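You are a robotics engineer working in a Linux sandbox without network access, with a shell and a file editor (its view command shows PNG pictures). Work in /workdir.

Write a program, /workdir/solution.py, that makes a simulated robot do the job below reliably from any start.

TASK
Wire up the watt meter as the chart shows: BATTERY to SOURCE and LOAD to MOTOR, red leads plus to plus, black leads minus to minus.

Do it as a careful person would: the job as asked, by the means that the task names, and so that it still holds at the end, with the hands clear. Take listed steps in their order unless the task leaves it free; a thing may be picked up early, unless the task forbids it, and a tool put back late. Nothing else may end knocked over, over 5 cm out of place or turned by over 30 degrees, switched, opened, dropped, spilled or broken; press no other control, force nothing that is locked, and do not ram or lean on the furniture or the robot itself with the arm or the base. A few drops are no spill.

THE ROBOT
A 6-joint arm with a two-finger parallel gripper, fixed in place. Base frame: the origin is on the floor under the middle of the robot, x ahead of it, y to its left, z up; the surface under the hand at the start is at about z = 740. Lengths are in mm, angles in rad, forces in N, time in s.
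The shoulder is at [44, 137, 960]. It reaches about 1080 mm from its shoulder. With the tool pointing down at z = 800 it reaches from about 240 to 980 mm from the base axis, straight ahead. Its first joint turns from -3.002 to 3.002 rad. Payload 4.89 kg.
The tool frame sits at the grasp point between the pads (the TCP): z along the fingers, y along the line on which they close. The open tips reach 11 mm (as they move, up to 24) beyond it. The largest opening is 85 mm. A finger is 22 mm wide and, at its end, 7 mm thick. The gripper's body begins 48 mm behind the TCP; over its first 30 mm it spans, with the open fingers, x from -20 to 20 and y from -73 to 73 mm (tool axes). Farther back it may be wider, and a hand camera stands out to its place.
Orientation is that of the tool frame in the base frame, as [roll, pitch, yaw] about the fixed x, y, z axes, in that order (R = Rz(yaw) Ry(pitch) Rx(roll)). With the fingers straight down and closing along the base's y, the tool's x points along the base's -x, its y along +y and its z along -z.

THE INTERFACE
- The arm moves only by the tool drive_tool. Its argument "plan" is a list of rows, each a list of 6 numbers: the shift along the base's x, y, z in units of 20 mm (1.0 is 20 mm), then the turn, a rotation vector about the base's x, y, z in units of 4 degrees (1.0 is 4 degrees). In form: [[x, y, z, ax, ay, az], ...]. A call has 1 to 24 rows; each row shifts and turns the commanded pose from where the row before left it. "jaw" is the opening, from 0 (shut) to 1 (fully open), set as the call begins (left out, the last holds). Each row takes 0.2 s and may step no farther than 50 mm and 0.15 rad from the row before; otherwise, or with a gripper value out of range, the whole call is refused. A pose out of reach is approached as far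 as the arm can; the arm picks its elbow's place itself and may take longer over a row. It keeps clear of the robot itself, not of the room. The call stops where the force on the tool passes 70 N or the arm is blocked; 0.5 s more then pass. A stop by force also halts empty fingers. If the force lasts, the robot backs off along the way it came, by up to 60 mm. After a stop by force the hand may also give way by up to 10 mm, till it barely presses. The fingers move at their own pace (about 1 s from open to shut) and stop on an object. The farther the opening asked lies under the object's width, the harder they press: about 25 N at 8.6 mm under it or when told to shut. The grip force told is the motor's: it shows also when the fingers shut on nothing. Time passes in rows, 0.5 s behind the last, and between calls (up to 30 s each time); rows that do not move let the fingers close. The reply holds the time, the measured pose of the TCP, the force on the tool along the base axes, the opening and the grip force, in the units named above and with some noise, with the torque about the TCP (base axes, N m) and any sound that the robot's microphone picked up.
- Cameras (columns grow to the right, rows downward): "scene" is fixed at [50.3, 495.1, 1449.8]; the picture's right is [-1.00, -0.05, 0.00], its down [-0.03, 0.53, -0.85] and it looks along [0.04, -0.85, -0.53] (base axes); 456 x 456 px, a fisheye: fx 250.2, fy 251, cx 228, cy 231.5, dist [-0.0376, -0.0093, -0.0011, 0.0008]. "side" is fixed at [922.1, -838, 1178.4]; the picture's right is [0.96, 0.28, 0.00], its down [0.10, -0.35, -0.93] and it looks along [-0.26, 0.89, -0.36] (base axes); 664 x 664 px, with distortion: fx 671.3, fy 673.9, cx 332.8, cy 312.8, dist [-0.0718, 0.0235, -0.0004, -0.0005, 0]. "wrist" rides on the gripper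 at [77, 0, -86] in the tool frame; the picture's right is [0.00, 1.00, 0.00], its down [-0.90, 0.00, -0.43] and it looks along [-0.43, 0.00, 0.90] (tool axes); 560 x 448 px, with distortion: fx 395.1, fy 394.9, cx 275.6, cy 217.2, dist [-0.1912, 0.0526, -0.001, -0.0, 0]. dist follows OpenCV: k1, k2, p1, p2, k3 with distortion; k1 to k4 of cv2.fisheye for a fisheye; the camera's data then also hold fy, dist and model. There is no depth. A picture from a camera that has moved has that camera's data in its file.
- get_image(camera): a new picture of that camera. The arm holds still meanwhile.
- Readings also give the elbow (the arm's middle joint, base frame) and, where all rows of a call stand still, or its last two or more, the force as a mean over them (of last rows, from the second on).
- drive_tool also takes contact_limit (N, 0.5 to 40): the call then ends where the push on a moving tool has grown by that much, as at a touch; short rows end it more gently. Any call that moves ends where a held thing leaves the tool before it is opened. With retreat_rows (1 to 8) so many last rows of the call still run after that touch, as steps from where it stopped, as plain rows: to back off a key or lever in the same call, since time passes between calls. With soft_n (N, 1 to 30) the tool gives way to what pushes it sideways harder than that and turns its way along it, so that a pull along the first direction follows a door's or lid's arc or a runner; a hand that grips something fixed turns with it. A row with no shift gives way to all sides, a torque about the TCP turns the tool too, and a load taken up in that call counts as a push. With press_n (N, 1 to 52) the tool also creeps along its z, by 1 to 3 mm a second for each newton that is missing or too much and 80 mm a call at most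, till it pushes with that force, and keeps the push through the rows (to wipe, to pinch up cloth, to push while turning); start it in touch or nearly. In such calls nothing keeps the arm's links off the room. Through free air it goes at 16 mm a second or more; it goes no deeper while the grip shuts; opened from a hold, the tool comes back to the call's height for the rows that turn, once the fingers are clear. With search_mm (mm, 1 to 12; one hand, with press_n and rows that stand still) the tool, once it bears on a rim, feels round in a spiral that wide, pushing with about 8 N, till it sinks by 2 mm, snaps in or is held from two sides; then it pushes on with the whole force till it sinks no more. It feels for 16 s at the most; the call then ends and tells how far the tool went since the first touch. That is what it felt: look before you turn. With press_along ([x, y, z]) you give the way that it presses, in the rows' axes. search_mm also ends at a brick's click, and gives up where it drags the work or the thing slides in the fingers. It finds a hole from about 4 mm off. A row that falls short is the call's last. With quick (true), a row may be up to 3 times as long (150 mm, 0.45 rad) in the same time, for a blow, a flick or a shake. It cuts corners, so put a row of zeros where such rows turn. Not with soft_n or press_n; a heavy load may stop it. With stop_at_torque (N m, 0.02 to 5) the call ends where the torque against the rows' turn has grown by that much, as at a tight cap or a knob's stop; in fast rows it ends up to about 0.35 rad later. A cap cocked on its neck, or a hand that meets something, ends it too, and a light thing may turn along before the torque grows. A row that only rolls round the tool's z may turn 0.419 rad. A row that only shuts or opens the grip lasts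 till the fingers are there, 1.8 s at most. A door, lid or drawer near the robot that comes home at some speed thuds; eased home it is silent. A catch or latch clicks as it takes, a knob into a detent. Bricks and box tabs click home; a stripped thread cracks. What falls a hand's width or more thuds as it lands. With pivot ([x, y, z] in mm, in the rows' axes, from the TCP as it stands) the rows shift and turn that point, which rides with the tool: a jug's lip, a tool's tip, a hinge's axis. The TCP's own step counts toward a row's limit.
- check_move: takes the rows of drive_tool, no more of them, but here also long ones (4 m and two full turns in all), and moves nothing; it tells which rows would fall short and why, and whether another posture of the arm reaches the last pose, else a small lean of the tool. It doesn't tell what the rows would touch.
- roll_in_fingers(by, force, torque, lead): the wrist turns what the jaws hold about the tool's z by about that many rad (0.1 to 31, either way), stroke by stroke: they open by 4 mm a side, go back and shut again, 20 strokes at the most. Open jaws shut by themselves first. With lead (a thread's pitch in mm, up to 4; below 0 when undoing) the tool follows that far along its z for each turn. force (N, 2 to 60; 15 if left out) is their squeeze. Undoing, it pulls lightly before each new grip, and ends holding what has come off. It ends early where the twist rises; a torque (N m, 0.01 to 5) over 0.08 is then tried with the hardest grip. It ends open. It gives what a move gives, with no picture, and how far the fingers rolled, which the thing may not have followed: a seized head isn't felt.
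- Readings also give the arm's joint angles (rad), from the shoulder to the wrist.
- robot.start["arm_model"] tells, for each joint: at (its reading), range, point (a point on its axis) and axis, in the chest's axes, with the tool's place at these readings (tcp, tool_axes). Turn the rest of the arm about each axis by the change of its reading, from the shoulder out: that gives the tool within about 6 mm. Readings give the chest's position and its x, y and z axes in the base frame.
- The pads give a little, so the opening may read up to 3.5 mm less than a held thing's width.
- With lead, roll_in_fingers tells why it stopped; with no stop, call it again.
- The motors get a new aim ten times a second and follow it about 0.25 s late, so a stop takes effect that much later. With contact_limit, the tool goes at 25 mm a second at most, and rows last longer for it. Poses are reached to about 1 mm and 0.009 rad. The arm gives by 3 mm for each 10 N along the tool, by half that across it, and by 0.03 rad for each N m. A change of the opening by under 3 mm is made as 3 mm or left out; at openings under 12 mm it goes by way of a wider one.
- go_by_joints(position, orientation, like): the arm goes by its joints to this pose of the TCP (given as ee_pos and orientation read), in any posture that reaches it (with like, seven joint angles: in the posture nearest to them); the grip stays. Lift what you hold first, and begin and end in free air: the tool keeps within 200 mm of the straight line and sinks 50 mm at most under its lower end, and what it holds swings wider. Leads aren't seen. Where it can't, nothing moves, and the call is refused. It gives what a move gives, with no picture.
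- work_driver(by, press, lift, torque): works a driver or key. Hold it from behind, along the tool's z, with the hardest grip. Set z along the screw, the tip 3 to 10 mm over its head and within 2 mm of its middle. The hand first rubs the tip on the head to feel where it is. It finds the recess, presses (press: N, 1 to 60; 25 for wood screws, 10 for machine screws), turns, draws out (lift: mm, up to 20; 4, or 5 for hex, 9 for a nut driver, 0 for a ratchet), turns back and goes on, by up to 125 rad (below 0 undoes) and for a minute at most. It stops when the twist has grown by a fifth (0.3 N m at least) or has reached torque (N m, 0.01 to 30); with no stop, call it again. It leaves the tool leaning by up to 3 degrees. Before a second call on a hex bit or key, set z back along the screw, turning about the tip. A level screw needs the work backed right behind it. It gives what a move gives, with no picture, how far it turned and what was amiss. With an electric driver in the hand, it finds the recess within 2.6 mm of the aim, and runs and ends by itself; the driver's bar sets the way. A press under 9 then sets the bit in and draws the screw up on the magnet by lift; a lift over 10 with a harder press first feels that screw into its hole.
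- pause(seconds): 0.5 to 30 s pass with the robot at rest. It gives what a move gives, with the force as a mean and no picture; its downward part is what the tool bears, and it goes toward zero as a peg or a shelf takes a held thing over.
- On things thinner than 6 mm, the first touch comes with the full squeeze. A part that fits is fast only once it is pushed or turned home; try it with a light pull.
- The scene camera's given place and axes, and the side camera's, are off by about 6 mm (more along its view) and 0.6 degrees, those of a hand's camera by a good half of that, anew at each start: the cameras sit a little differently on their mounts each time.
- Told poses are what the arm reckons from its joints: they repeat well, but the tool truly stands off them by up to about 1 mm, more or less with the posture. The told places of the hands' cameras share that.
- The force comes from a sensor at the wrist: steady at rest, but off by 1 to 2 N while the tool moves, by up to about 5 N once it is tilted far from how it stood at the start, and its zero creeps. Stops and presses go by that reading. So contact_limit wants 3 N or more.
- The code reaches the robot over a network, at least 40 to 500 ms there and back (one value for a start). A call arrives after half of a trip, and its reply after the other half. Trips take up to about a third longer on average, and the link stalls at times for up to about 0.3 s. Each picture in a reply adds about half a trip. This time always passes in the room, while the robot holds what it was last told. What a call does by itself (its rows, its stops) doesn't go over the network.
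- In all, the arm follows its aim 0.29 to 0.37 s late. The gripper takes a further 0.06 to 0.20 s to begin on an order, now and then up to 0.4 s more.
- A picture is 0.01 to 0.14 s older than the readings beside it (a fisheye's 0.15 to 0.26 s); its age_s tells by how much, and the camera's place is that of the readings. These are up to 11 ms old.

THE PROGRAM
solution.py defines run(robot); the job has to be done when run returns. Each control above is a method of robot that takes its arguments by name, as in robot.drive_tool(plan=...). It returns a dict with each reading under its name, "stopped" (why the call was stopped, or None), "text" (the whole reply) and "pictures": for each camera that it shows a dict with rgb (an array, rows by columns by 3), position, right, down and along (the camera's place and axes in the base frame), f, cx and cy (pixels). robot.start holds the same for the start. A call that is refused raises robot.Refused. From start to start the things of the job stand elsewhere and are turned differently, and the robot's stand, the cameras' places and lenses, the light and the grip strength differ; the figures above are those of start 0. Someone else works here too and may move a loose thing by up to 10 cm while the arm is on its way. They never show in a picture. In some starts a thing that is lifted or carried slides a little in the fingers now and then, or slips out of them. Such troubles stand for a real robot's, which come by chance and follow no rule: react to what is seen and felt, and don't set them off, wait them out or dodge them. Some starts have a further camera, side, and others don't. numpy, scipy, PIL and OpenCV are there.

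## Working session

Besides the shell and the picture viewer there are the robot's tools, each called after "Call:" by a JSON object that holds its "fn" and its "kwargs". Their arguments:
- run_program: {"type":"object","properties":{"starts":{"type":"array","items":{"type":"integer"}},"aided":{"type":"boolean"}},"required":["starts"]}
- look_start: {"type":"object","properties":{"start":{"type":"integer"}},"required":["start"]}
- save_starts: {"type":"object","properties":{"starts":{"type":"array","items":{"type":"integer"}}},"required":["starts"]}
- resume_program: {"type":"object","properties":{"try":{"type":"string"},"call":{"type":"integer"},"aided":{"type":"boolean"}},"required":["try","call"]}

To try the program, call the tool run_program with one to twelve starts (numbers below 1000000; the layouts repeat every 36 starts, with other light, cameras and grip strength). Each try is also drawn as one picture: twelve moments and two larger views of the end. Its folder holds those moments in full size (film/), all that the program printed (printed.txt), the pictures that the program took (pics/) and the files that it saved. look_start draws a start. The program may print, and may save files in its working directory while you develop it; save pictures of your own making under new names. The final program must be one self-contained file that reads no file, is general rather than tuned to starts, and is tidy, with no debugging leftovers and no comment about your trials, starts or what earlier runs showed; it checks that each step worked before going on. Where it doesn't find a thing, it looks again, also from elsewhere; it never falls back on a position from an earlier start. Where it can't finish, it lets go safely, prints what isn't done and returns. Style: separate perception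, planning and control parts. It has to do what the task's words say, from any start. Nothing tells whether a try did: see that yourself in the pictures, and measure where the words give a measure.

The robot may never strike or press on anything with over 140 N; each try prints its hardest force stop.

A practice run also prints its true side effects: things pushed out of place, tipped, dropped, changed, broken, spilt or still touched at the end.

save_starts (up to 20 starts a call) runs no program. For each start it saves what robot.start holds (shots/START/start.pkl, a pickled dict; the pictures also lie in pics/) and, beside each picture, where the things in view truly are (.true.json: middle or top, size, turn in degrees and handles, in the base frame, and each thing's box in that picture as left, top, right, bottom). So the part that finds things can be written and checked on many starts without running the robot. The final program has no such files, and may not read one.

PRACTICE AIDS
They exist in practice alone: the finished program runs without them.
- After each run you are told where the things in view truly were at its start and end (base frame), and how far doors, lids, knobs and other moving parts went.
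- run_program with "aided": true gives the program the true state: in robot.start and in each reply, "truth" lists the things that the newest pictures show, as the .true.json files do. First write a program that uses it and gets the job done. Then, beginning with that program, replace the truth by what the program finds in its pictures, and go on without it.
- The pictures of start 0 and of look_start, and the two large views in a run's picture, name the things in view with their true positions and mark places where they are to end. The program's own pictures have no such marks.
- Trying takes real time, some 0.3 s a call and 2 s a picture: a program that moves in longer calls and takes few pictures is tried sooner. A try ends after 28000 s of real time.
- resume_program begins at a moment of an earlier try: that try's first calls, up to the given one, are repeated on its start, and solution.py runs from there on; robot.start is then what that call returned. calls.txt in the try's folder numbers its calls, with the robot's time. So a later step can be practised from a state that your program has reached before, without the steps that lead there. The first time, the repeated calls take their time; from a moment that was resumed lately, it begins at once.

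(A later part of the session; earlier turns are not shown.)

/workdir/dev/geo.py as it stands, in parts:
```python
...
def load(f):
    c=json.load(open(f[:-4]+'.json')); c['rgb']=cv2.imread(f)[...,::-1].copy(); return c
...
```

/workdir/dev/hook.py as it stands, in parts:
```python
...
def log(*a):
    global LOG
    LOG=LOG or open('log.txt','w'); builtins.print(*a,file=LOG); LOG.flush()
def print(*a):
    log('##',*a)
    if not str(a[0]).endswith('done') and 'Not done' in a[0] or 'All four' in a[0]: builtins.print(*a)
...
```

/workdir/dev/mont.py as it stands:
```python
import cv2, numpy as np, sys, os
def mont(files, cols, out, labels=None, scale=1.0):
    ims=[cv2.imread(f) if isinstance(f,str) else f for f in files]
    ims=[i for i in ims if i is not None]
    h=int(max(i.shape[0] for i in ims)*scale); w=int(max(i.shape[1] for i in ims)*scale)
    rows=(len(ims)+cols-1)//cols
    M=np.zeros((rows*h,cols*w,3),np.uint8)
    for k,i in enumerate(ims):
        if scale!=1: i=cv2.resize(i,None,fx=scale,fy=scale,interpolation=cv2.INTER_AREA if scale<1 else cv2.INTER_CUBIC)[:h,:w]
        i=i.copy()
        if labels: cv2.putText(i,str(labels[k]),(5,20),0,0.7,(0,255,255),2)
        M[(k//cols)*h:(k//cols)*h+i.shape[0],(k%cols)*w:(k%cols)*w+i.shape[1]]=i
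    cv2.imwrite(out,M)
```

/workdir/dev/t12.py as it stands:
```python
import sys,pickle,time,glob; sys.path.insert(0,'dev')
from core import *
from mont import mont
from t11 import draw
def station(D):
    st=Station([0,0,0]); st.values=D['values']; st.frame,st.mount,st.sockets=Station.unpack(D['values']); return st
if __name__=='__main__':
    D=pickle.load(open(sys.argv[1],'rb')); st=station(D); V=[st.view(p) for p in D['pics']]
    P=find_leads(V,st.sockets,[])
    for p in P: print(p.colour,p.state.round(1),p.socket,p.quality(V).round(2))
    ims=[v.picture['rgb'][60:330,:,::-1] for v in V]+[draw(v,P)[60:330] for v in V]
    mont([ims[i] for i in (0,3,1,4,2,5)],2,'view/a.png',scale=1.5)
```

View /workdir/view/a.png

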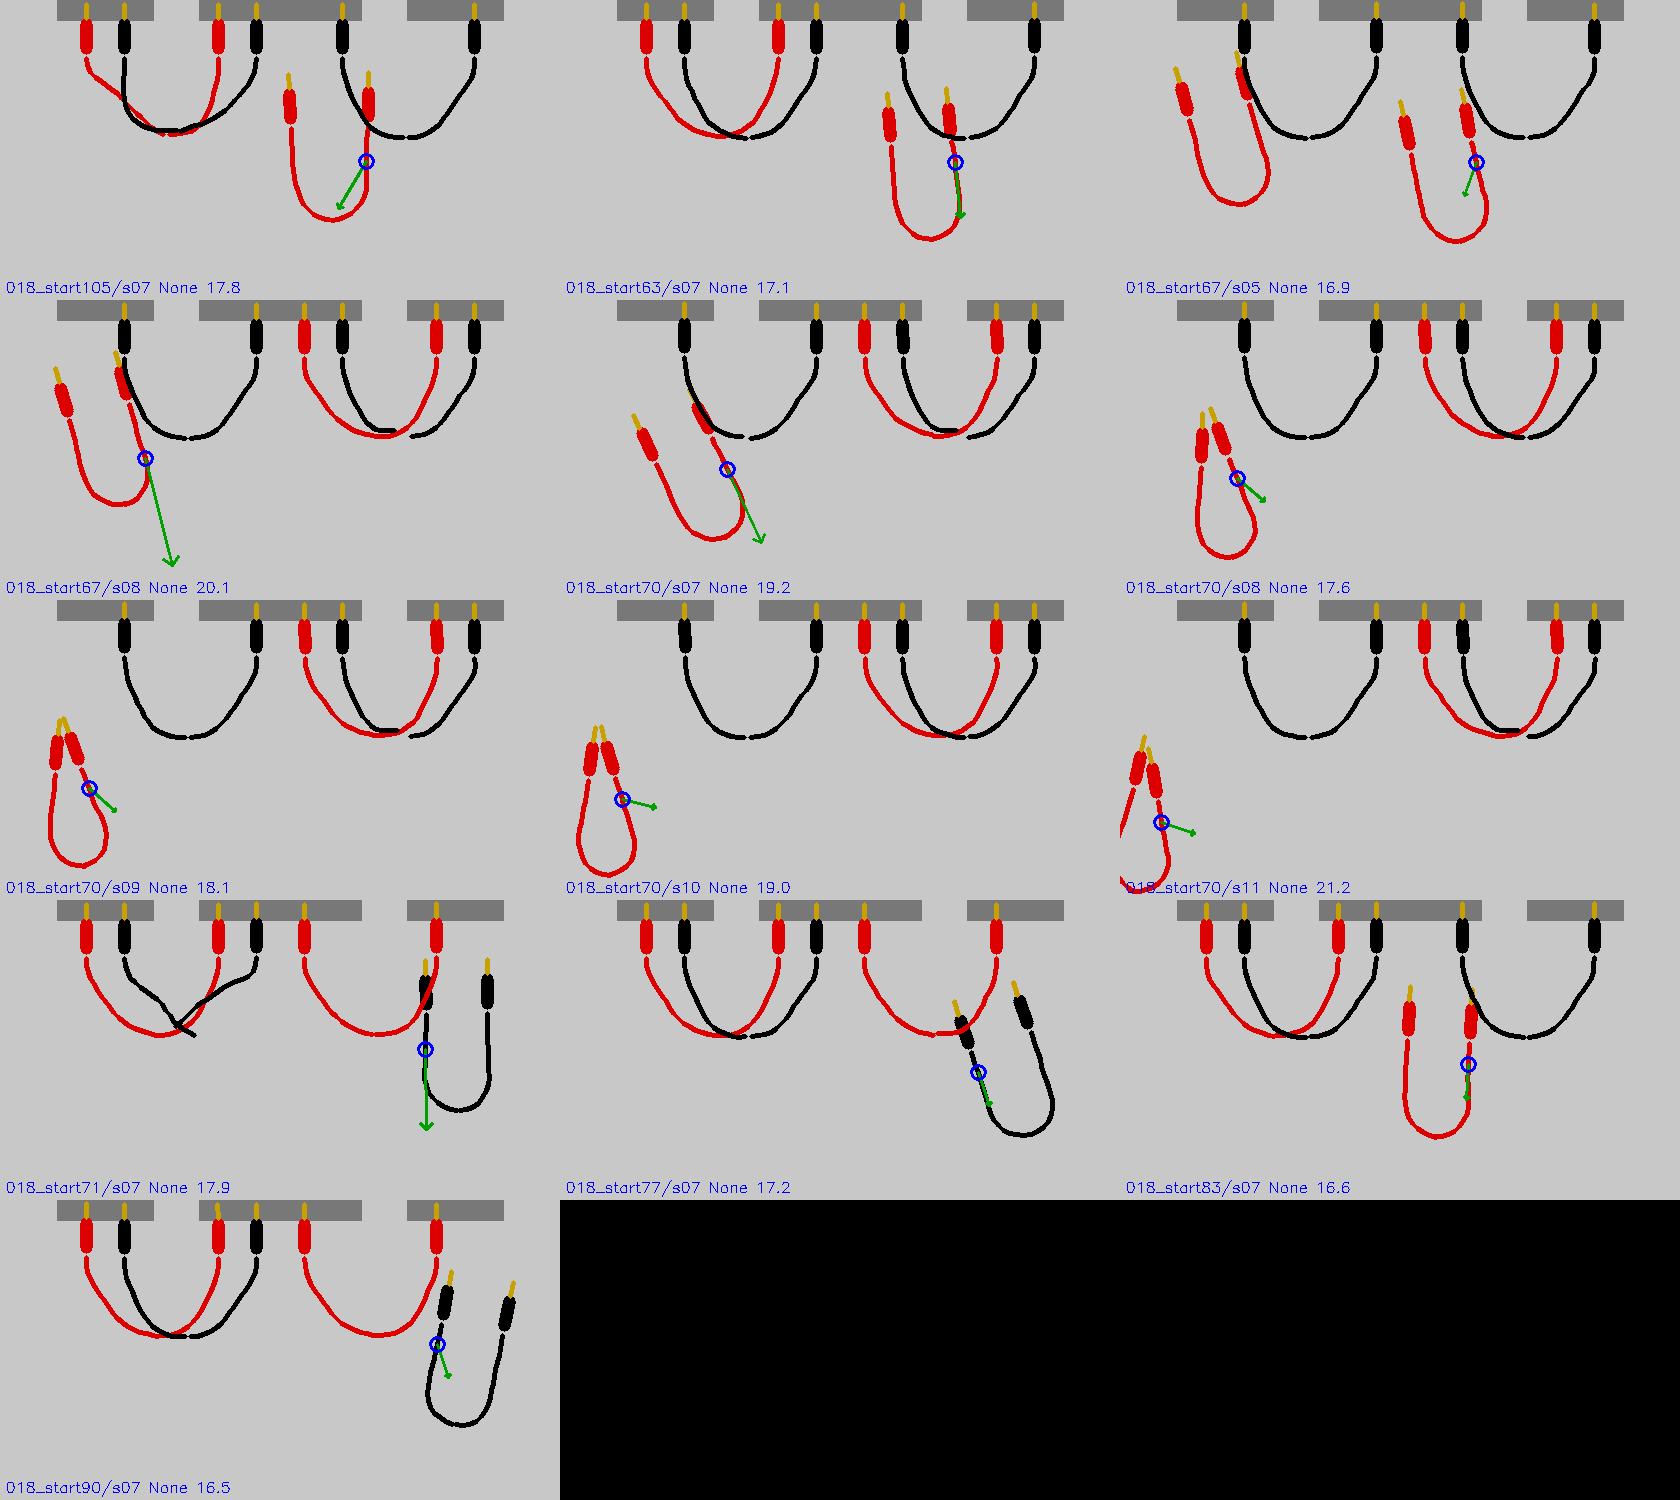

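Call:
{"fn": "run_program", "kwargs": {"starts": [142,139,1001,1002,1003,1004,1005,1006,1007,1008,1009,1010], "aided": false}}

```text
start 142: the program ran to its end; ended at 465 s after 287 calls; force stops 0; side effects: none; picture: runs/019_start142/film.png
truly, at the start (base frame, mm): red test lead middle [545.0, -57.0, 743.0]; red banana plug middle [543.0, 29.0, 746.0], turned -20.0 degrees; red banana plug middle [601.0, 8.0, 746.0], turned -20.0 degrees; black test lead middle [632.0, -98.0, 743.0]; black banana plug middle [671.0, -21.0, 746.0], turned -48.0 degrees; black banana plug middle [713.0, -67.0, 746.0], turned -48.0 degrees; red test lead middle [664.0, -215.0, 743.0]; red banana plug middle [672.0, -130.0, 746.0], turned -27.0 degrees; red banana plug middle [727.0, -158.0, 746.0], turned -27.0 degrees; black test lead middle [776.0, -229.0, 743.0]; black banana plug middle [826.0, -158.0, 746.0], turned -56.0 degrees; black banana plug middle [860.0, -210.0, 746.0], turned -56.0 degrees; copper stator middle [470.0, 223.0, 751.0], turned -45.0 degrees; large motor bell middle [382.0, 141.0, 756.0], turned -45.0 degrees; wiring chart middle [887.0, 95.0, 873.0], turned -45.0 degrees; brass nut middle [297.0, 184.0, 747.0], turned -45.0 degrees
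truly, at the end (base frame, mm): red test lead middle [617.0, 4.0, 769.0]; red banana plug middle [621.0, 103.0, 778.0], turned -45.0 degrees; red banana plug middle [714.0, 10.0, 778.0], turned -45.0 degrees; black test lead middle [641.0, -21.0, 767.0]; black banana plug middle [648.0, 76.0, 778.0], turned -45.0 degrees; black banana plug middle [741.0, -17.0, 778.0], turned -45.0 degrees; red test lead middle [771.0, -151.0, 769.0]; red banana plug middle [775.0, -51.0, 778.0], turned -45.0 degrees; red banana plug middle [868.0, -144.0, 778.0], turned -45.0 degrees; black test lead middle [795.0, -175.0, 767.0]; black banana plug middle [802.0, -78.0, 778.0], turned -45.0 degrees; black banana plug middle [895.0, -171.0, 778.0], turned -45.0 degrees; wiring chart middle [887.0, 95.0, 873.0], turned -45.0 degrees; wing rib middle [846.0, -369.0, 758.0], turned -45.0 degrees; wing rib middle [874.0, -389.0, 758.0], turned -45.0 degrees; rib holder middle [873.0, -414.0, 746.0], turned -45.0 degrees
All four leads are plugged in as the chart shows.

start 139: the program ran to its end; ended at 507 s after 305 calls; force stops 0; side effects: none; picture: runs/019_start139/film.png
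truly, at the start (base frame, mm): red test lead middle [393.0, 330.0, 743.0]; red banana plug middle [342.0, 400.0, 746.0], turned 15.0 degrees; red banana plug middle [402.0, 416.0, 746.0], turned 15.0 degrees; black test lead middle [502.0, 298.0, 743.0]; black banana plug middle [448.0, 365.0, 746.0], turned 18.0 degrees; black banana plug middle [507.0, 384.0, 746.0], turned 18.0 degrees; red test lead middle [612.0, 294.0, 743.0]; red banana plug middle [565.0, 366.0, 746.0], turned 11.0 degrees; red banana plug middle [626.0, 379.0, 746.0], turned 11.0 degrees; black test lead middle [718.0, 298.0, 743.0]; black banana plug middle [698.0, 382.0, 746.0], turned -7.0 degrees; black banana plug middle [759.0, 374.0, 746.0], turned -7.0 degrees
truly, at the end (base frame, mm): red test lead middle [434.0, 389.0, 768.0]; red banana plug middle [366.0, 462.0, 778.0], turned 0.0 degrees; red banana plug middle [498.0, 462.0, 778.0], turned 0.0 degrees; black test lead middle [468.0, 388.0, 766.0]; black banana plug middle [404.0, 462.0, 778.0], turned 0.0 degrees; black banana plug middle [536.0, 462.0, 778.0], turned 0.0 degrees; red test lead middle [652.0, 389.0, 769.0]; red banana plug middle [584.0, 462.0, 778.0], turned 0.0 degrees; red banana plug middle [716.0, 462.0, 778.0], turned 0.0 degrees; black test lead middle [686.0, 388.0, 766.0]; black banana plug middle [622.0, 462.0, 778.0], turned 0.0 degrees; black banana plug middle [754.0, 462.0, 778.0], turned 0.0 degrees; wiring chart middle [560.0, 644.0, 873.0], turned 0.0 degrees; wing rib middle [859.0, 287.0, 758.0], turned 0.0 degrees; wing rib middle [893.0, 293.0, 758.0], turned 0.0 degrees; rib holder middle [910.0, 275.0, 746.0], turned 0.0 degrees
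All four leads are plugged in as the chart shows.

start 1001: the program ran to its end; ended at 637 s after 309 calls; force stops 0; side effects: none; picture: runs/019_start1001/film.png
truly, at the start (base frame, mm): red test lead middle [635.0, -65.0, 743.0]; red banana plug middle [626.0, 21.0, 746.0], turned -15.0 degrees; red banana plug middle [686.0, 5.0, 746.0], turned -15.0 degrees; black test lead middle [784.0, -179.0, 744.0]; black banana plug middle [820.0, -101.0, 746.0], turned -46.0 degrees; black banana plug middle [863.0, -145.0, 746.0], turned -46.0 degrees; red test lead middle [801.0, -214.0, 743.0]; red banana plug middle [835.0, -135.0, 746.0], turned -45.0 degrees; red banana plug middle [879.0, -179.0, 746.0], turned -45.0 degrees; black test lead middle [861.0, -335.0, 743.0]; black banana plug middle [889.0, -254.0, 746.0], turned -41.0 degrees; black banana plug middle [937.0, -294.0, 746.0], turned -40.0 degrees; large motor bell middle [488.0, 106.0, 756.0], turned -45.0 degrees
truly, at the end (base frame, mm): red test lead middle [723.0, -32.0, 768.0]; red banana plug middle [727.0, 68.0, 778.0], turned -45.0 degrees; red banana plug middle [820.0, -25.0, 778.0], turned -45.0 degrees; black test lead middle [748.0, -57.0, 766.0]; black banana plug middle [754.0, 41.0, 778.0], turned -45.0 degrees; black banana plug middle [847.0, -52.0, 778.0], turned -45.0 degrees; red test lead middle [877.0, -186.0, 767.0]; red banana plug middle [881.0, -86.0, 778.0], turned -45.0 degrees; red banana plug middle [974.0, -180.0, 778.0], turned -45.0 degrees; black test lead middle [901.0, -211.0, 768.0]; black banana plug middle [908.0, -113.0, 778.0], turned -45.0 degrees; black banana plug middle [1001.0, -207.0, 778.0], turned -45.0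 degrees; large motor bell middle [488.0, 106.0, 756.0], turned -45.0 degrees; copper stator middle [576.0, 187.0, 751.0], turned -45.0 degrees; wiring chart middle [993.0, 59.0, 873.0], turned -45.0 degrees; brass nut middle [403.0, 148.0, 747.0], turned -45.0 degrees
All four leads are plugged in as the chart shows.

start 1002: the program ran to its end; ended at 458 s after 273 calls; force stops 0; side effects: none; picture: runs/019_start1002/film.png
truly, at the start (base frame, mm): red test lead middle [661.0, 23.0, 743.0]; red banana plug middle [705.0, 97.0, 746.0], turned -53.0 degrees; red banana plug middle [743.0, 48.0, 746.0], turned -53.0 degrees; black test lead middle [714.0, -84.0, 743.0]; black banana plug middle [747.0, -4.0, 746.0], turned -44.0 degrees; black banana plug middle [792.0, -47.0, 746.0], turned -44.0 degrees; red test lead middle [756.0, -76.0, 744.0]; red banana plug middle [797.0, -1.0, 746.0], turned -50.0 degrees; red banana plug middle [837.0, -47.0, 746.0], turned -50.0 degrees; black test lead middle [895.0, -272.0, 743.0]; black banana plug middle [886.0, -186.0, 746.0], turned -15.0 degrees; black banana plug middle [946.0, -202.0, 746.0], turned -15.0 degrees; copper stator middle [576.0, 258.0, 751.0], turned -45.0 degrees; large motor bell middle [488.0, 177.0, 756.0], turned -45.0 degrees; leaflet middle [621.0, 494.0, 873.0], turned -45.0 degrees; brass nut middle [403.0, 219.0, 747.0], turned -45.0 degrees
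truly, at the end (base frame, mm): red test lead middle [724.0, 40.0, 764.0]; red banana plug middle [727.0, 139.0, 778.0], turned -45.0 degrees; red banana plug middle [820.0, 45.0, 778.0], turned -45.0 degrees; black test lead middle [749.0, 16.0, 764.0]; black banana plug middle [754.0, 112.0, 778.0], turned -45.0 degrees; black banana plug middle [847.0, 18.0, 778.0], turned -45.0 degrees; red test lead middle [877.0, -115.0, 767.0]; red banana plug middle [881.0, -16.0, 778.0], turned -45.0 degrees; red banana plug middle [974.0, -109.0, 778.0], turned -45.0 degrees; black test lead middle [901.0, -140.0, 768.0]; black banana plug middle [908.0, -42.0, 778.0], turned -45.0 degrees; black banana plug middle [1001.0, -136.0, 778.0], turned -45.0 degrees; wiring chart middle [993.0, 130.0, 873.0], turned -45.0 degrees; wing rib middle [952.0, -334.0, 758.0], turned -45.0 degrees; wing rib middle [980.0, -353.0, 758.0], turned -45.0 degrees; rib holder middle [979.0, -378.0, 746.0], turned -45.0 degrees
All four leads are plugged in as the chart shows.

start 1003: the program ran to its end; ended at 490 s after 299 calls; force stops 0; side effects: none; picture: runs/019_start1003/film.png
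truly, at the start (base frame, mm): red test lead middle [393.0, 330.0, 743.0]; red banana plug middle [342.0, 400.0, 746.0], turned 15.0 degrees; red banana plug middle [402.0, 415.0, 746.0], turned 15.0 degrees; black test lead middle [502.0, 298.0, 743.0]; black banana plug middle [448.0, 365.0, 746.0], turned 18.0 degrees; black banana plug middle [507.0, 384.0, 746.0], turned 18.0 degrees; red test lead middle [612.0, 294.0, 743.0]; red banana plug middle [566.0, 366.0, 746.0], turned 11.0 degrees; red banana plug middle [626.0, 378.0, 746.0], turned 11.0 degrees; black test lead middle [718.0, 298.0, 743.0]; black banana plug middle [698.0, 382.0, 746.0], turned -7.0 degrees; black banana plug middle [759.0, 374.0, 746.0], turned -7.0 degrees
truly, at the end (base frame, mm): red test lead middle [434.0, 389.0, 768.0]; red banana plug middle [366.0, 462.0, 778.0], turned 0.0 degrees; red banana plug middle [498.0, 462.0, 778.0], turned 0.0 degrees; black test lead middle [469.0, 388.0, 767.0]; black banana plug middle [404.0, 462.0, 778.0], turned 0.0 degrees; black banana plug middle [536.0, 462.0, 778.0], turned 0.0 degrees; red test lead middle [652.0, 388.0, 769.0]; red banana plug middle [584.0, 462.0, 778.0], turned 0.0 degrees; red banana plug middle [716.0, 462.0, 778.0], turned 0.0 degrees; black test lead middle [686.0, 388.0, 767.0]; black banana plug middle [622.0, 462.0, 778.0], turned 0.0 degrees; black banana plug middle [754.0, 462.0, 778.0], turned 0.0 degrees; wiring chart middle [560.0, 643.0, 873.0], turned 0.0 degrees; wing rib middle [859.0, 287.0, 758.0], turned 0.0 degrees; wing rib middle [893.0, 293.0, 758.0], turned 0.0 degrees; rib holder middle [910.0, 275.0, 746.0], turned 0.0 degrees
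All four leads are plugged in as the chart shows.

start 1004: the program ran to its end; ended at 526 s after 277 calls; force stops 0; side effects: none; picture: runs/019_start1004/film.png
truly, at the start (base frame, mm): red test lead middle [651.0, -84.0, 743.0]; red banana plug middle [669.0, 0.0, 746.0], turned -33.0 degrees; red banana plug middle [721.0, -34.0, 746.0], turned -33.0 degrees; black test lead middle [709.0, -189.0, 743.0]; black banana plug middle [728.0, -105.0, 746.0], turned -34.0 degrees; black banana plug middle [780.0, -139.0, 746.0], turned -34.0 degrees; red test lead middle [814.0, -230.0, 743.0]; red banana plug middle [831.0, -146.0, 746.0], turned -32.0 degrees; red banana plug middle [883.0, -179.0, 746.0], turned -32.0 degrees; black test lead middle [843.0, -315.0, 743.0]; black banana plug middle [890.0, -243.0, 746.0], turned -54.0 degrees; black banana plug middle [927.0, -293.0, 746.0], turned -54.0 degrees; large motor bell middle [488.0, 106.0, 756.0], turned -45.0 degrees; copper stator middle [576.0, 187.0, 751.0], turned -45.0 degrees; brass nut middle [403.0, 148.0, 747.0], turned -45.0 degrees; burnt stator middle [339.0, 226.0, 751.0], turned -45.0 degrees
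truly, at the end (base frame, mm): red test lead middle [723.0, -31.0, 767.0]; red banana plug middle [727.0, 68.0, 778.0], turned -45.0 degrees; red banana plug middle [820.0, -25.0, 778.0], turned -45.0 degrees; black test lead middle [747.0, -57.0, 768.0]; black banana plug middle [754.0, 41.0, 778.0], turned -45.0 degrees; black banana plug middle [847.0, -52.0, 778.0], turned -45.0 degrees; red test lead middle [877.0, -186.0, 767.0]; red banana plug middle [881.0, -86.0, 778.0], turned -45.0 degrees; red banana plug middle [974.0, -180.0, 778.0], turned -45.0 degrees; black test lead middle [901.0, -211.0, 769.0]; black banana plug middle [908.0, -113.0, 778.0], turned -45.0 degrees; black banana plug middle [1001.0, -207.0, 778.0], turned -45.0 degrees; large motor bell middle [488.0, 106.0, 756.0], turned -45.0 degrees; copper stator middle [576.0, 187.0, 751.0], turned -45.0 degrees; wiring chart middle [993.0, 59.0, 873.0], turned -45.0 degrees; brass nut middle [403.0, 148.0, 747.0], turned -45.0 degrees
All four leads are plugged in as the chart shows.

start 1005: the program ran to its end; ended at 493 s after 289 calls; force stops 0; side effects: none; picture: runs/019_start1005/film.png
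truly, at the start (base frame, mm): red test lead middle [509.0, 227.0, 743.0]; red banana plug middle [494.0, 312.0, 746.0], turned -11.0 degrees; red banana plug middle [554.0, 300.0, 746.0], turned -11.0 degrees; black test lead middle [586.0, 307.0, 747.0]; black banana plug middle [555.0, 384.0, 746.0], turned 4.0 degrees; black banana plug middle [617.0, 388.0, 746.0], turned 4.0 degrees; red test lead middle [617.0, 315.0, 743.0]; red banana plug middle [586.0, 395.0, 746.0], turned 0.0 degrees; red banana plug middle [648.0, 395.0, 746.0], turned 0.0 degrees; black test lead middle [748.0, 320.0, 743.0]; black banana plug middle [708.0, 396.0, 746.0], turned 7.0 degrees; black banana plug middle [769.0, 404.0, 746.0], turned 7.0 degrees; leaflet middle [40.0, 639.0, 873.0], turned 0.0 degrees; copper stator middle [175.0, 440.0, 751.0], turned 0.0 degrees; large motor bell middle [170.0, 320.0, 756.0], turned 0.0 degrees; brass nut middle [80.0, 290.0, 747.0], turned 0.0 degrees
truly, at the end (base frame, mm): red test lead middle [440.0, 391.0, 767.0]; red banana plug middle [366.0, 462.0, 778.0], turned 0.0 degrees; red banana plug middle [498.0, 462.0, 778.0], turned 0.0 degrees; black test lead middle [462.0, 390.0, 766.0]; black banana plug middle [404.0, 462.0, 778.0], turned 0.0 degrees; black banana plug middle [536.0, 462.0, 778.0], turned -1.0 degrees; red test lead middle [652.0, 389.0, 767.0]; red banana plug middle [584.0, 462.0, 778.0], turned 0.0 degrees; red banana plug middle [716.0, 462.0, 778.0], turned 0.0 degrees; black test lead middle [687.0, 388.0, 769.0]; black banana plug middle [622.0, 462.0, 778.0], turned 0.0 degrees; black banana plug middle [754.0, 462.0, 778.0], turned 0.0 degrees; large motor bell middle [170.0, 320.0, 756.0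], turned 0.0 degrees; copper stator middle [175.0, 440.0, 751.0], turned 0.0 degrees; wiring chart middle [560.0, 643.0, 873.0], turned 0.0 degrees; brass nut middle [80.0, 290.0, 747.0], turned 0.0 degrees
All four leads are plugged in as the chart shows.

start 1006: the program ran to its end; ended at 532 s after 283 calls; force stops 0; side effects: none; picture: runs/019_start1006/film.png
truly, at the start (base frame, mm): red test lead middle [545.0, -57.0, 743.0]; red banana plug middle [543.0, 29.0, 746.0], turned -20.0 degrees; red banana plug middle [601.0, 8.0, 746.0], turned -20.0 degrees; black test lead middle [632.0, -98.0, 743.0]; black banana plug middle [671.0, -21.0, 746.0], turned -48.0 degrees; black banana plug middle [713.0, -67.0, 746.0], turned -48.0 degrees; red test lead middle [664.0, -215.0, 743.0]; red banana plug middle [672.0, -130.0, 746.0], turned -27.0 degrees; red banana plug middle [727.0, -158.0, 746.0], turned -27.0 degrees; black test lead middle [776.0, -229.0, 743.0]; black banana plug middle [826.0, -158.0, 746.0], turned -56.0 degrees; black banana plug middle [860.0, -210.0, 746.0], turned -56.0 degrees; leaflet middle [515.0, 459.0, 873.0], turned -45.0 degrees; copper stator middle [470.0, 223.0, 751.0], turned -45.0 degrees; large motor bell middle [382.0, 141.0, 756.0], turned -45.0 degrees; brass nut middle [297.0, 184.0, 747.0], turned -45.0 degrees
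truly, at the end (base frame, mm): red test lead middle [617.0, 3.0, 768.0]; red banana plug middle [621.0, 103.0, 778.0], turned -45.0 degrees; red banana plug middle [714.0, 10.0, 778.0], turned -45.0 degrees; black test lead middle [641.0, -21.0, 766.0]; black banana plug middle [648.0, 76.0, 778.0], turned -45.0 degrees; black banana plug middle [741.0, -17.0, 778.0], turned -45.0 degrees; red test lead middle [771.0, -151.0, 768.0]; red banana plug middle [775.0, -51.0, 778.0], turned -45.0 degrees; red banana plug middle [868.0, -144.0, 778.0], turned -45.0 degrees; black test lead middle [795.0, -175.0, 767.0]; black banana plug middle [802.0, -78.0, 778.0], turned -45.0 degrees; black banana plug middle [895.0, -171.0, 778.0], turned -45.0 degrees; wiring chart middle [887.0, 95.0, 873.0], turned -45.0 degrees; wing rib middle [846.0, -369.0, 758.0], turned -45.0 degrees; wing rib middle [874.0, -389.0, 758.0], turned -45.0 degrees; rib holder middle [873.0, -414.0, 746.0], turned -45.0 degrees
All four leads are plugged in as the chart shows.

start 1007: the program ran to its end; ended at 502 s after 296 calls; force stops 0; side effects: none; picture: runs/019_start1007/film.png
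truly, at the start (base frame, mm): red test lead middle [598.0, -92.0, 745.0]; red banana plug middle [628.0, -8.0, 746.0], turned -38.0 degrees; red banana plug middle [669.0, -52.0, 746.0], turned -38.0 degrees; black test lead middle [631.0, -150.0, 744.0]; black banana plug middle [695.0, -102.0, 746.0], turned -77.0 degrees; black banana plug middle [721.0, -154.0, 746.0], turned -74.0 degrees; red test lead middle [773.0, -215.0, 743.0]; red banana plug middle [799.0, -133.0, 746.0], turned -39.0 degrees; red banana plug middle [847.0, -172.0, 746.0], turned -39.0 degrees; black test lead middle [858.0, -326.0, 743.0]; black banana plug middle [892.0, -247.0, 746.0], turned -44.0 degrees; black banana plug middle [936.0, -290.0, 746.0], turned -44.0 degrees
truly, at the end (base frame, mm): red test lead middle [688.0, -66.0, 766.0]; red banana plug middle [692.0, 32.0, 778.0], turned -45.0 degrees; red banana plug middle [785.0, -61.0, 778.0], turned -45.0 degrees; black test lead middle [719.0, -84.0, 775.0]; black banana plug middle [718.0, 6.0, 778.0], turned 135.0 degrees; black banana plug middle [812.0, -88.0, 778.0], turned 133.0 degrees; red test lead middle [842.0, -221.0, 767.0]; red banana plug middle [846.0, -122.0, 778.0], turned -45.0 degrees; red banana plug middle [939.0, -215.0, 778.0], turned -45.0 degrees; black test lead middle [865.0, -246.0, 768.0]; black banana plug middle [873.0, -149.0, 778.0], turned -45.0 degrees; black banana plug middle [966.0, -242.0, 778.0], turned -45.0 degrees; large motor bell middle [453.0, 71.0, 756.0], turned -45.0 degrees; copper stator middle [541.0, 152.0, 751.0], turned -45.0 degrees; wiring chart middle [956.0, 26.0, 873.0], turned -46.0 degrees; brass nut middle [368.0, 113.0, 747.0], turned -45.0 degrees
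All four leads are plugged in as the chart shows.

start 1008: the program ran to its end; ended at 527 s after 289 calls; force stops 0; side effects: none; picture: runs/019_start1008/film.png
truly, at the start (base frame, mm): red test lead middle [606.0, 17.0, 743.0]; red banana plug middle [635.0, 99.0, 746.0], turned -40.0 degrees; red banana plug middle [681.0, 56.0, 746.0], turned -43.0 degrees; black test lead middle [652.0, -122.0, 749.0]; black banana plug middle [713.0, -74.0, 747.0], turned 144.0 degrees; black banana plug middle [721.0, -98.0, 747.0], turned 92.0 degrees; red test lead middle [733.0, -172.0, 743.0]; red banana plug middle [801.0, -119.0, 746.0], turned -74.0 degrees; red banana plug middle [818.0, -179.0, 746.0], turned -74.0 degrees; black test lead middle [872.0, -286.0, 743.0]; black banana plug middle [890.0, -202.0, 746.0], turned -33.0 degrees; black banana plug middle [942.0, -235.0, 746.0], turned -33.0 degrees; copper stator middle [541.0, 223.0, 751.0], turned -45.0 degrees; large motor bell middle [453.0, 141.0, 756.0], turned -45.0 degrees; brass nut middle [368.0, 184.0, 747.0], turned -45.0 degrees; leaflet middle [586.0, 459.0, 873.0], turned -45.0 degrees
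truly, at the end (base frame, mm): red test lead middle [688.0, 4.0, 768.0]; red banana plug middle [692.0, 103.0, 778.0], turned -45.0 degrees; red banana plug middle [785.0, 10.0, 778.0], turned -45.0 degrees; black test lead middle [716.0, -23.0, 781.0]; black banana plug middle [718.0, 76.0, 778.0], turned 135.0 degrees; black banana plug middle [812.0, -17.0, 778.0], turned -44.0 degrees; red test lead middle [842.0, -151.0, 768.0]; red banana plug middle [846.0, -51.0, 778.0], turned -45.0 degrees; red banana plug middle [939.0, -144.0, 778.0], turned -45.0 degrees; black test lead middle [866.0, -175.0, 767.0]; black banana plug middle [873.0, -78.0, 778.0], turned -45.0 degrees; black banana plug middle [966.0, -171.0, 778.0], turned -45.0 degrees; large motor bell middle [453.0, 141.0, 756.0], turned -45.0 degrees; copper stator middle [541.0, 223.0, 751.0], turned -45.0 degrees; wiring chart middle [957.0, 95.0, 873.0], turned -45.0 degrees; brass nut middle [368.0, 184.0, 747.0], turned -45.0 degrees
All four leads are plugged in as the chart shows.

start 1009: the program ran to its end; ended at 466 s after 290 calls; force stops 0; side effects: none; picture: runs/019_start1009/film.png
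truly, at the start (base frame, mm): red test lead middle [564.0, -12.0, 743.0]; red banana plug middle [634.0, 38.0, 746.0], turned -76.0 degrees; red banana plug middle [649.0, -22.0, 746.0], turned -76.0 degrees; black test lead middle [652.0, -107.0, 743.0]; black banana plug middle [704.0, -38.0, 746.0], turned -58.0 degrees; black banana plug middle [737.0, -91.0, 746.0], turned -58.0 degrees; red test lead middle [711.0, -225.0, 743.0]; red banana plug middle [760.0, -154.0, 746.0], turned -56.0 degrees; red banana plug middle [794.0, -206.0, 746.0], turned -56.0 degrees; black test lead middle [836.0, -321.0, 743.0]; black banana plug middle [868.0, -242.0, 746.0], turned -43.0 degrees; black banana plug middle [914.0, -284.0, 746.0], turned -43.0 degrees; large motor bell middle [417.0, 106.0, 756.0], turned -45.0 degrees
truly, at the end (base frame, mm): red test lead middle [652.0, -32.0, 769.0]; red banana plug middle [656.0, 68.0, 778.0], turned -45.0 degrees; red banana plug middle [750.0, -25.0, 778.0], turned -45.0 degrees; black test lead middle [677.0, -57.0, 767.0]; black banana plug middle [683.0, 41.0, 778.0], turned -45.0 degrees; black banana plug middle [776.0, -52.0, 778.0], turned -45.0 degrees; red test lead middle [807.0, -186.0, 767.0]; red banana plug middle [810.0, -86.0, 778.0], turned -45.0 degrees; red banana plug middle [904.0, -180.0, 778.0], turned -45.0 degrees; black test lead middle [830.0, -211.0, 768.0]; black banana plug middle [837.0, -113.0, 778.0], turned -45.0 degrees; black banana plug middle [931.0, -206.0, 778.0], turned -45.0 degrees; wiring chart middle [922.0, 59.0, 873.0], turned -45.0 degrees; wing rib middle [881.0, -404.0, 758.0], turned -45.0 degrees; wing rib middle [909.0, -424.0, 758.0], turned -45.0 degrees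; rib holder middle [909.0, -449.0, 746.0], turned -45.0 degrees
All four leads are plugged in as the chart shows.

start 1010: the program ran to its end; ended at 469 s after 285 calls; force stops 0; side effects: none; picture: runs/019_start1010/film.png
truly, at the start (base frame, mm): red test lead middle [626.0, -24.0, 743.0]; red banana plug middle [640.0, 61.0, 746.0], turned -30.0 degrees; red banana plug middle [693.0, 29.0, 746.0], turned -30.0 degrees; black test lead middle [739.0, -157.0, 743.0]; black banana plug middle [763.0, -74.0, 746.0], turned -37.0 degrees; black banana plug middle [813.0, -111.0, 746.0], turned -37.0 degrees; red test lead middle [776.0, -243.0, 743.0]; red banana plug middle [816.0, -166.0, 746.0], turned -49.0 degrees; red banana plug middle [856.0, -213.0, 746.0], turned -49.0 degrees; black test lead middle [897.0, -318.0, 743.0]; black banana plug middle [922.0, -236.0, 746.0], turned -38.0 degrees; black banana plug middle [971.0, -274.0, 746.0], turned -38.0 degrees
truly, at the end (base frame, mm): red test lead middle [723.0, -32.0, 768.0]; red banana plug middle [727.0, 68.0, 778.0], turned -45.0 degrees; red banana plug middle [820.0, -25.0, 778.0], turned -45.0 degrees; black test lead middle [747.0, -56.0, 767.0]; black banana plug middle [754.0, 41.0, 778.0], turned -45.0 degrees; black banana plug middle [847.0, -52.0, 778.0], turned -45.0 degrees; red test lead middle [877.0, -186.0, 768.0]; red banana plug middle [881.0, -86.0, 778.0], turned -45.0 degrees; red banana plug middle [974.0, -180.0, 778.0], turned -45.0 degrees; black test lead middle [901.0, -211.0, 767.0]; black banana plug middle [908.0, -113.0, 778.0], turned -45.0 degrees; black banana plug middle [1001.0, -206.0, 778.0], turned -45.0 degrees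; large motor bell middle [488.0, 106.0, 756.0], turned -45.0 degrees; copper stator middle [576.0, 187.0, 751.0], turned -45.0 degrees; wiring chart middle [993.0, 59.0, 873.0], turned -45.0 degrees; brass nut middle [403.0, 148.0, 747.0], turned -45.0 degrees
All four leads are plugged in as the chart shows.
```

```bash
cd /workdir; ls runs/019_start1008 | grep -v pkl; python3 dev/ev.py 019 | cut -c1-200; cat runs/019_start1008/printed.txt | head
```

```text
calls.txt
film
film.png
log.txt
pics
printed.txt
solution.py
019_start139 ? | steps 10 minroom 7.6 covered 1 | grip 29 presnap [15, 15, 14, 13, 15, 14, 15, 11] maxF 23.1 wig 0 drags 2 looks 8 | short 0
019_start142 ? | steps 9 minroom 3.1 covered 1 | grip 26 presnap [15, 14, 8, 12, 13, 14, 12, 12] maxF 20.9 wig 0 drags 1 looks 8 | short 0
019_start1001 ? | steps 10 minroom 3.3 covered 1 | grip 31 presnap [15, 14, 9, 15, 14, 13, 16, 15] maxF 22.9 wig 0 drags 2 looks 9 | short 0
019_start1002 ? | steps 8 minroom -6.1 covered 0 | grip 26 presnap [13, 15, 12, 15, 8, 16, 14, 13] maxF 21.6 wig 0 drags 0 looks 8 | short 0
019_start1003 ? | steps 10 minroom 6.7 covered 1 | grip 35 presnap [13, 12, 15, 14, 14, 15, 15, 8] maxF 23.6 wig 0 drags 2 looks 8 | short 0
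019_start1004 ? | steps 8 minroom 3.3 covered 0 | grip 31 presnap [14, 13, 13, 13, 15, 14, 16, 13] maxF 20.6 wig 0 drags 0 looks 8 | short 0
019_start1005 ? | steps 9 minroom 2.7 covered 1 | grip 34 presnap [14, 18, 16, 14, 14, 13, 15, 16] maxF 21.2 wig 3 drags 1 looks 8 | short 0
019_start1006 ? | steps 9 minroom 2.9 covered 1 | grip 37 presnap [14, 14, 14, 14, 16, 14, 11, 13] maxF 23.0 wig 0 drags 1 looks 8 | short 0
019_start1007 ? | steps 9 minroom 2.7 covered 1 | grip 30 presnap [15, 15, 15, 14, 6, 15, 13, 14] maxF 22.3 wig 6 drags 1 looks 8 | short 0
019_start1008 ? | steps 9 minroom 0.4 covered 1 | grip 29 presnap [14, 13, 14, 14, 14, 12, 12, 14] maxF 21.1 wig 0 drags 1 looks 8 | short 0
019_start1009 ? | steps 9 minroom 2.9 covered 1 | grip 30 presnap [14, 14, 13, 14, 11, 15, 13, 13] maxF 22.4 wig 0 drags 1 looks 8 | short 0
019_start1010 ? | steps 8 minroom 2.3 covered 1 | grip 30 presnap [14, 11, 14, 15, 15, 14, 15, 20] maxF 20.7 wig 6 drags 0 looks 8 | short 0
All four leads are plugged in as the chart shows.
```

View /workdir/runs/019_start1008/film.png

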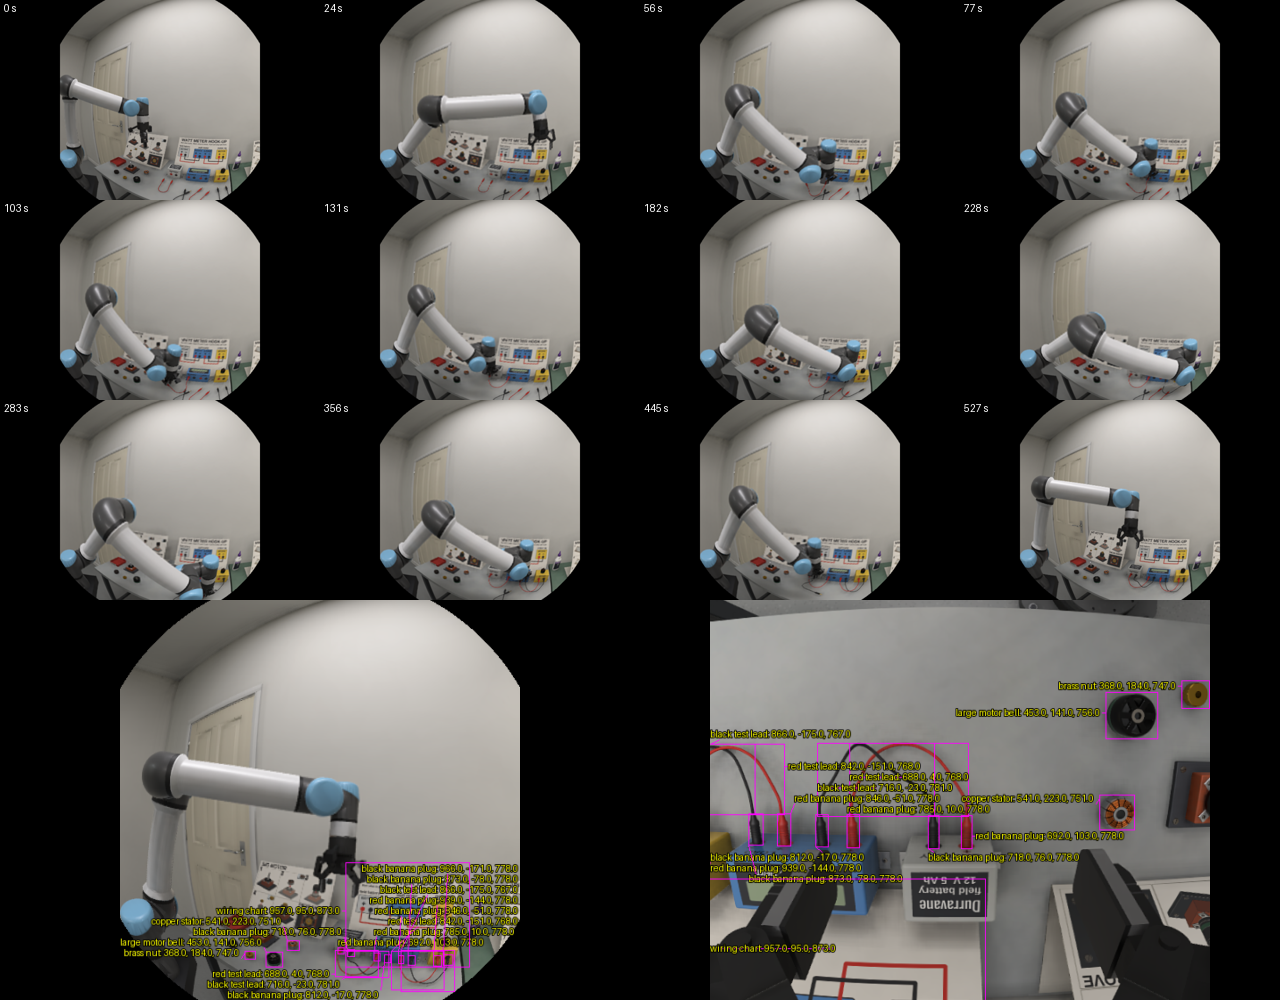

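```bash
cd /workdir; python3 - <<'E'
import pickle,glob,numpy as np,collections
for d in sorted(glob.glob('runs/01[4-8]_*')):
    seq=collections.defaultdict(list)
    for f in sorted(glob.glob(d+'/s[0-9]*.pkl')):
        D=pickle.load(open(f,'rb'))
        seen=collections.Counter()
        for t in D['truth']:
            if 'plug' in t['name'] or 'lead' in t['name'] or 'wing rib' in t['name']: continue
            seq[t['name']].append(t['centre'])
    for k,v in seq.items():
        v=np.array(v); m=np.linalg.norm(v-v[0],axis=1)
        if m.max()>1.5: print(d,k,m.round(0))
E
```

```text
(no output)
```

```bash
cd /workdir; python3 - <<'E'
import pickle,glob,numpy as np,json
for d in glob.glob('runs/01[4-8]_start96')+glob.glob('runs/01[4-8]_start24')+glob.glob('runs/01[4-8]_start83'):
    print(d,[t['centre'] for f in sorted(glob.glob(d+'/s[0-9]*.pkl')) for t in pickle.load(open(f,'rb'))['truth'] if 'chart' in t['name']][::3])
for s in (24,60,11,47):
    for f in glob.glob(f'shots/{s}/**/*.true.json',recursive=True):
        T=json.load(open(f)); T=T if isinstance(T,list) else T.get('things',T)
        print(s,[t.get('centre',t.get('middle')) for t in T if 'chart' in t['name']])
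E
ls shots | tr '\n' ' '
```

```text
runs/018_start96 [[559.0, 647.0, 873.0], [559.0, 647.0, 873.0], [559.0, 647.0, 873.0]]
runs/018_start83 [[957.0, 24.0, 873.0], [957.0, 24.0, 873.0], [957.0, 24.0, 873.0], [957.0, 24.0, 873.0]]
24 []
24 []
24 []
11 []
11 []
11 []
0 1 10 11 12 13 14 15 16 17 18 19 2 20 21 22 23 24 25 26 27 28 29 3 30 31 32 33 34 35 4 5 6 7 8 9 
```

Call:
{"fn": "save_starts", "kwargs": {"starts": [96,132,168,204,240,276,83,119,155,191]}}

```text
shots/96: start.pkl, pics/000_scene.true.json, pics/000_wrist.true.json, pics/000_side.true.json
shots/132: start.pkl, pics/000_scene.true.json, pics/000_wrist.true.json, pics/000_side.true.json
shots/168: start.pkl, pics/000_scene.true.json, pics/000_wrist.true.json, pics/000_side.true.json
shots/204: start.pkl, pics/000_scene.true.json, pics/000_wrist.true.json, pics/000_side.true.json
shots/240: start.pkl, pics/000_scene.true.json, pics/000_wrist.true.json, pics/000_side.true.json
shots/276: start.pkl, pics/000_scene.true.json, pics/000_wrist.true.json, pics/000_side.true.json
shots/83: start.pkl, pics/000_scene.true.json, pics/000_wrist.true.json, pics/000_side.true.json
shots/119: start.pkl, pics/000_scene.true.json, pics/000_wrist.true.json, pics/000_side.true.json
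shots/155: start.pkl, pics/000_scene.true.json, pics/000_wrist.true.json, pics/000_side.true.json
shots/191: start.pkl, pics/000_scene.true.json, pics/000_wrist.true.json, pics/000_side.true.json
```

```bash
cd /workdir; grep -l chart shots/{96,132,168,204,240,276,83,119,155,191}/pics/*.true.json 2>/dev/null | while read f; do python3 -c "
import json,sys
T=json.load(open('$f')); T=T if isinstance(T,list) else T.get('things',T)
print('$f',[t.get('centre') for t in T if 'chart' in t['name']])"; done; ls shots/96 shots/96/pics
```

```text
shots/132/pics/000_scene.true.json [[559.0, 647.0, 873.0]]
shots/132/pics/000_side.true.json [[559.0, 647.0, 873.0]]
shots/132/pics/000_wrist.true.json [[559.0, 647.0, 873.0]]
shots/276/pics/000_scene.true.json [[559.0, 647.0, 873.0]]
shots/276/pics/000_side.true.json [[559.0, 647.0, 873.0]]
shots/276/pics/000_wrist.true.json [[559.0, 647.0, 873.0]]
shots/96:
pics
start.pkl

shots/96/pics:
000_scene.json
000_scene.png
000_scene.true.json
000_side.json
000_side.png
000_side.true.json
000_wrist.json
000_wrist.png
000_wrist.true.json
```

```bash
cd /workdir; python3 - <<'E'
import re,glob,numpy as np
rows=[]
for f in sorted(glob.glob('runs/01[4589]_*/log.txt')):
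    for l in open(f):
        m=re.search(r'held \d+ tip \[(.*?)\] expected \[(.*?)\] angles \[(.*?)\]',l)
        if m:
            a,b,c=(np.array(g.split(),float) for g in m.groups()); rows.append((np.linalg.norm(a-b),f[5:-8],a-b,c))
np.set_printoptions(suppress=True,precision=1)
rows.sort(key=lambda r:-r[0]); print(len(rows),np.percentile([r[0] for r in rows],[50,90,99]))
for r in rows[:10]: print(round(r[0],1),*r[1:])
E
grep -E '^STEP' runs/019_start1002/log.txt | cut -c1-150; awk '/room -6.1/{f=1} f{print} f&&/^SURVEY/{exit}' runs/019_start1002/log.txt | cut -c1-150 | head -16;  python3 dev/t17.py -150 150 runs/019_start1002/s0[1-3].pkl
```

```text
343 [1.4 2.3 3.3]
4.5 015_start7 [-1.8  4.  -1.2] [0.6 0.7]
3.7 019_start1006 [-2.1 -3.   0.6] [0.6 0.1]
3.6 019_start1006 [-2.  -2.1  2.2] [1.9 3.1]
3.3 018_start96 [ 1.3 -2.8  1.3] [-0.6  1.2]
3.2 015_start14 [ 1.1 -1.6  2.5] [1.2 3.4]
3.1 015_start12 [ 1.7 -2.5  0.7] [ 0.6 -0.8]
3.1 018_start63 [-1.8 -2.5  0.3] [0.  0.8]
3.1 019_start1003 [-1.6 -1.6  2.1] [0.6 4.4]
3.0 018_start68 [-0.7 -1.3  2.6] [-1.8  3.3]
2.9 018_start105 [-0.6 -2.5 -1.4] [ 0.6 -2. ]
STEP r[ 14.5 -69.5   6.5  -4.6  -1.9] -> MOTOR + (33, 24, 0, 0.0) cost 1.9 room 7.3 covered False call 21
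STEP r[ -27.3 -112.9    8.5   79.1   -6.9] -> LOAD + (30, 24, 0, 0.0) cost -7.0 room 4.0 covered False call 53
STEP b[ -78.8 -102.1    6.2    1.5   -1.2] -> BATTERY - (33, 24, 0, 0.0) cost 2.6 room 20.6 covered False call 84
STEP b[ -24.7 -102.     5.5  -61.9    0. ] -> SOURCE - (33, 24, 0, 0.0) cost -8.0 room 49.8 covered False call 116
STEP b[ 150.8 -132.3    4.5   30.4    1.9] -> LOAD - (33, 24, 0, 0.0) cost 4.1 room 25.1 covered False call 147
STEP b[185.7 -97.5   6.2 -56.9  -3.1] -> MOTOR - (33, 24, 0, 0.0) cost -8.0 room 12.5 covered False call 179
STEP r[-119.3  -68.9    7.    -7.    -2.5] -> SOURCE + (30, 24, 3, 0.0) cost 8.9 room 1.3 covered False call 212
STEP r[-164.3  -74.     5.5   37.9   -1.9] -> BATTERY + (30, 24, 0, 0.0) cost 20.4 room -6.1 covered False call 242
STEP r[-164.3  -74.     5.5   37.9   -1.9] -> BATTERY + (30, 24, 0, 0.0) cost 20.4 room -6.1 covered False call 242
   c243 t 411.6 [-157.2  -82.6   90.8] F [ 0.3 -0.7 -0.1] w 23.5 0.0 {'jaw': 0.2823529411764706}  
   c245 t 413.0 [-156.7  -82.8   79.2] F [ 0.8 -0.7 -1. ] w 23.5 0.1   
   c246 t 415.8 [-162.8  -77.5   35.8] F [ 0.2 -0.8  0.1] w 23.5 0.0 {'contact_limit': 5}  
   c247 t 418.6 [-163.6  -75.7   25.5] F [ 0.6 -0.6  0.8] w 23.5 0.1 {'contact_limit': 3} stopped in row 11: F changed by as much as was asked; the co
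   c248 t 420.0 [-163.4  -75.8   25.7] F [ 1.1 -0.2  0.3] w 11.5 25.9 {'jaw': 0.0}  
   c249 t 421.2 [-163.6  -75.9   28.3] F [ 0.7 -0.8 -0.2] w 11.5 25.5 {'contact_limit': 8}  
   c251 t 424.4 [-163.5  -75.7   79.6] F [ 0.1 -0.9 -0.5] w 11.5 25.4 {'contact_limit': 8}  
   c252 t 426.8 [-193.9  -91.6   79.8] F [ 0.6  0.  -0.7] w 11.5 25.7 {'contact_limit': 8}  
   c253 t 428.6 [-194.2  -91.7   57.3] F [ 0.8 -0.8 -0.5] w 11.5 25.4 {'contact_limit': 8}  
   held 8 tip [ -0.2  33.4 -19.4] expected [ -0.   33.4 -19.7] angles [-0.   2.4]
   c255 t 432.0 [-193.8  -40.8   57. ] F [ 0.4 -0.6 -0.4] w 11.5 25.7 {'contact_limit': 8}  
   c256 t 435.6 [-193.9  -27.7   57.7] F [ 1.  -6.8 -2.3] w 11.5 25.8 {'contact_limit': 12}  
   c257 t 436.8 [-193.7  -24.4   57.6] F [ 2.2 -3.7 -2.3] w 11.5 25.7   
   c258 t 438.0 [-193.7  -23.4   57.7] F [ 2.1 -6.4 -1.1] w 11.5 26.0   
   c259 t 439.2 [-193.9  -22.4   57.5] F [ 2.  -9.  -1.1] w 11.5 26.7   
```

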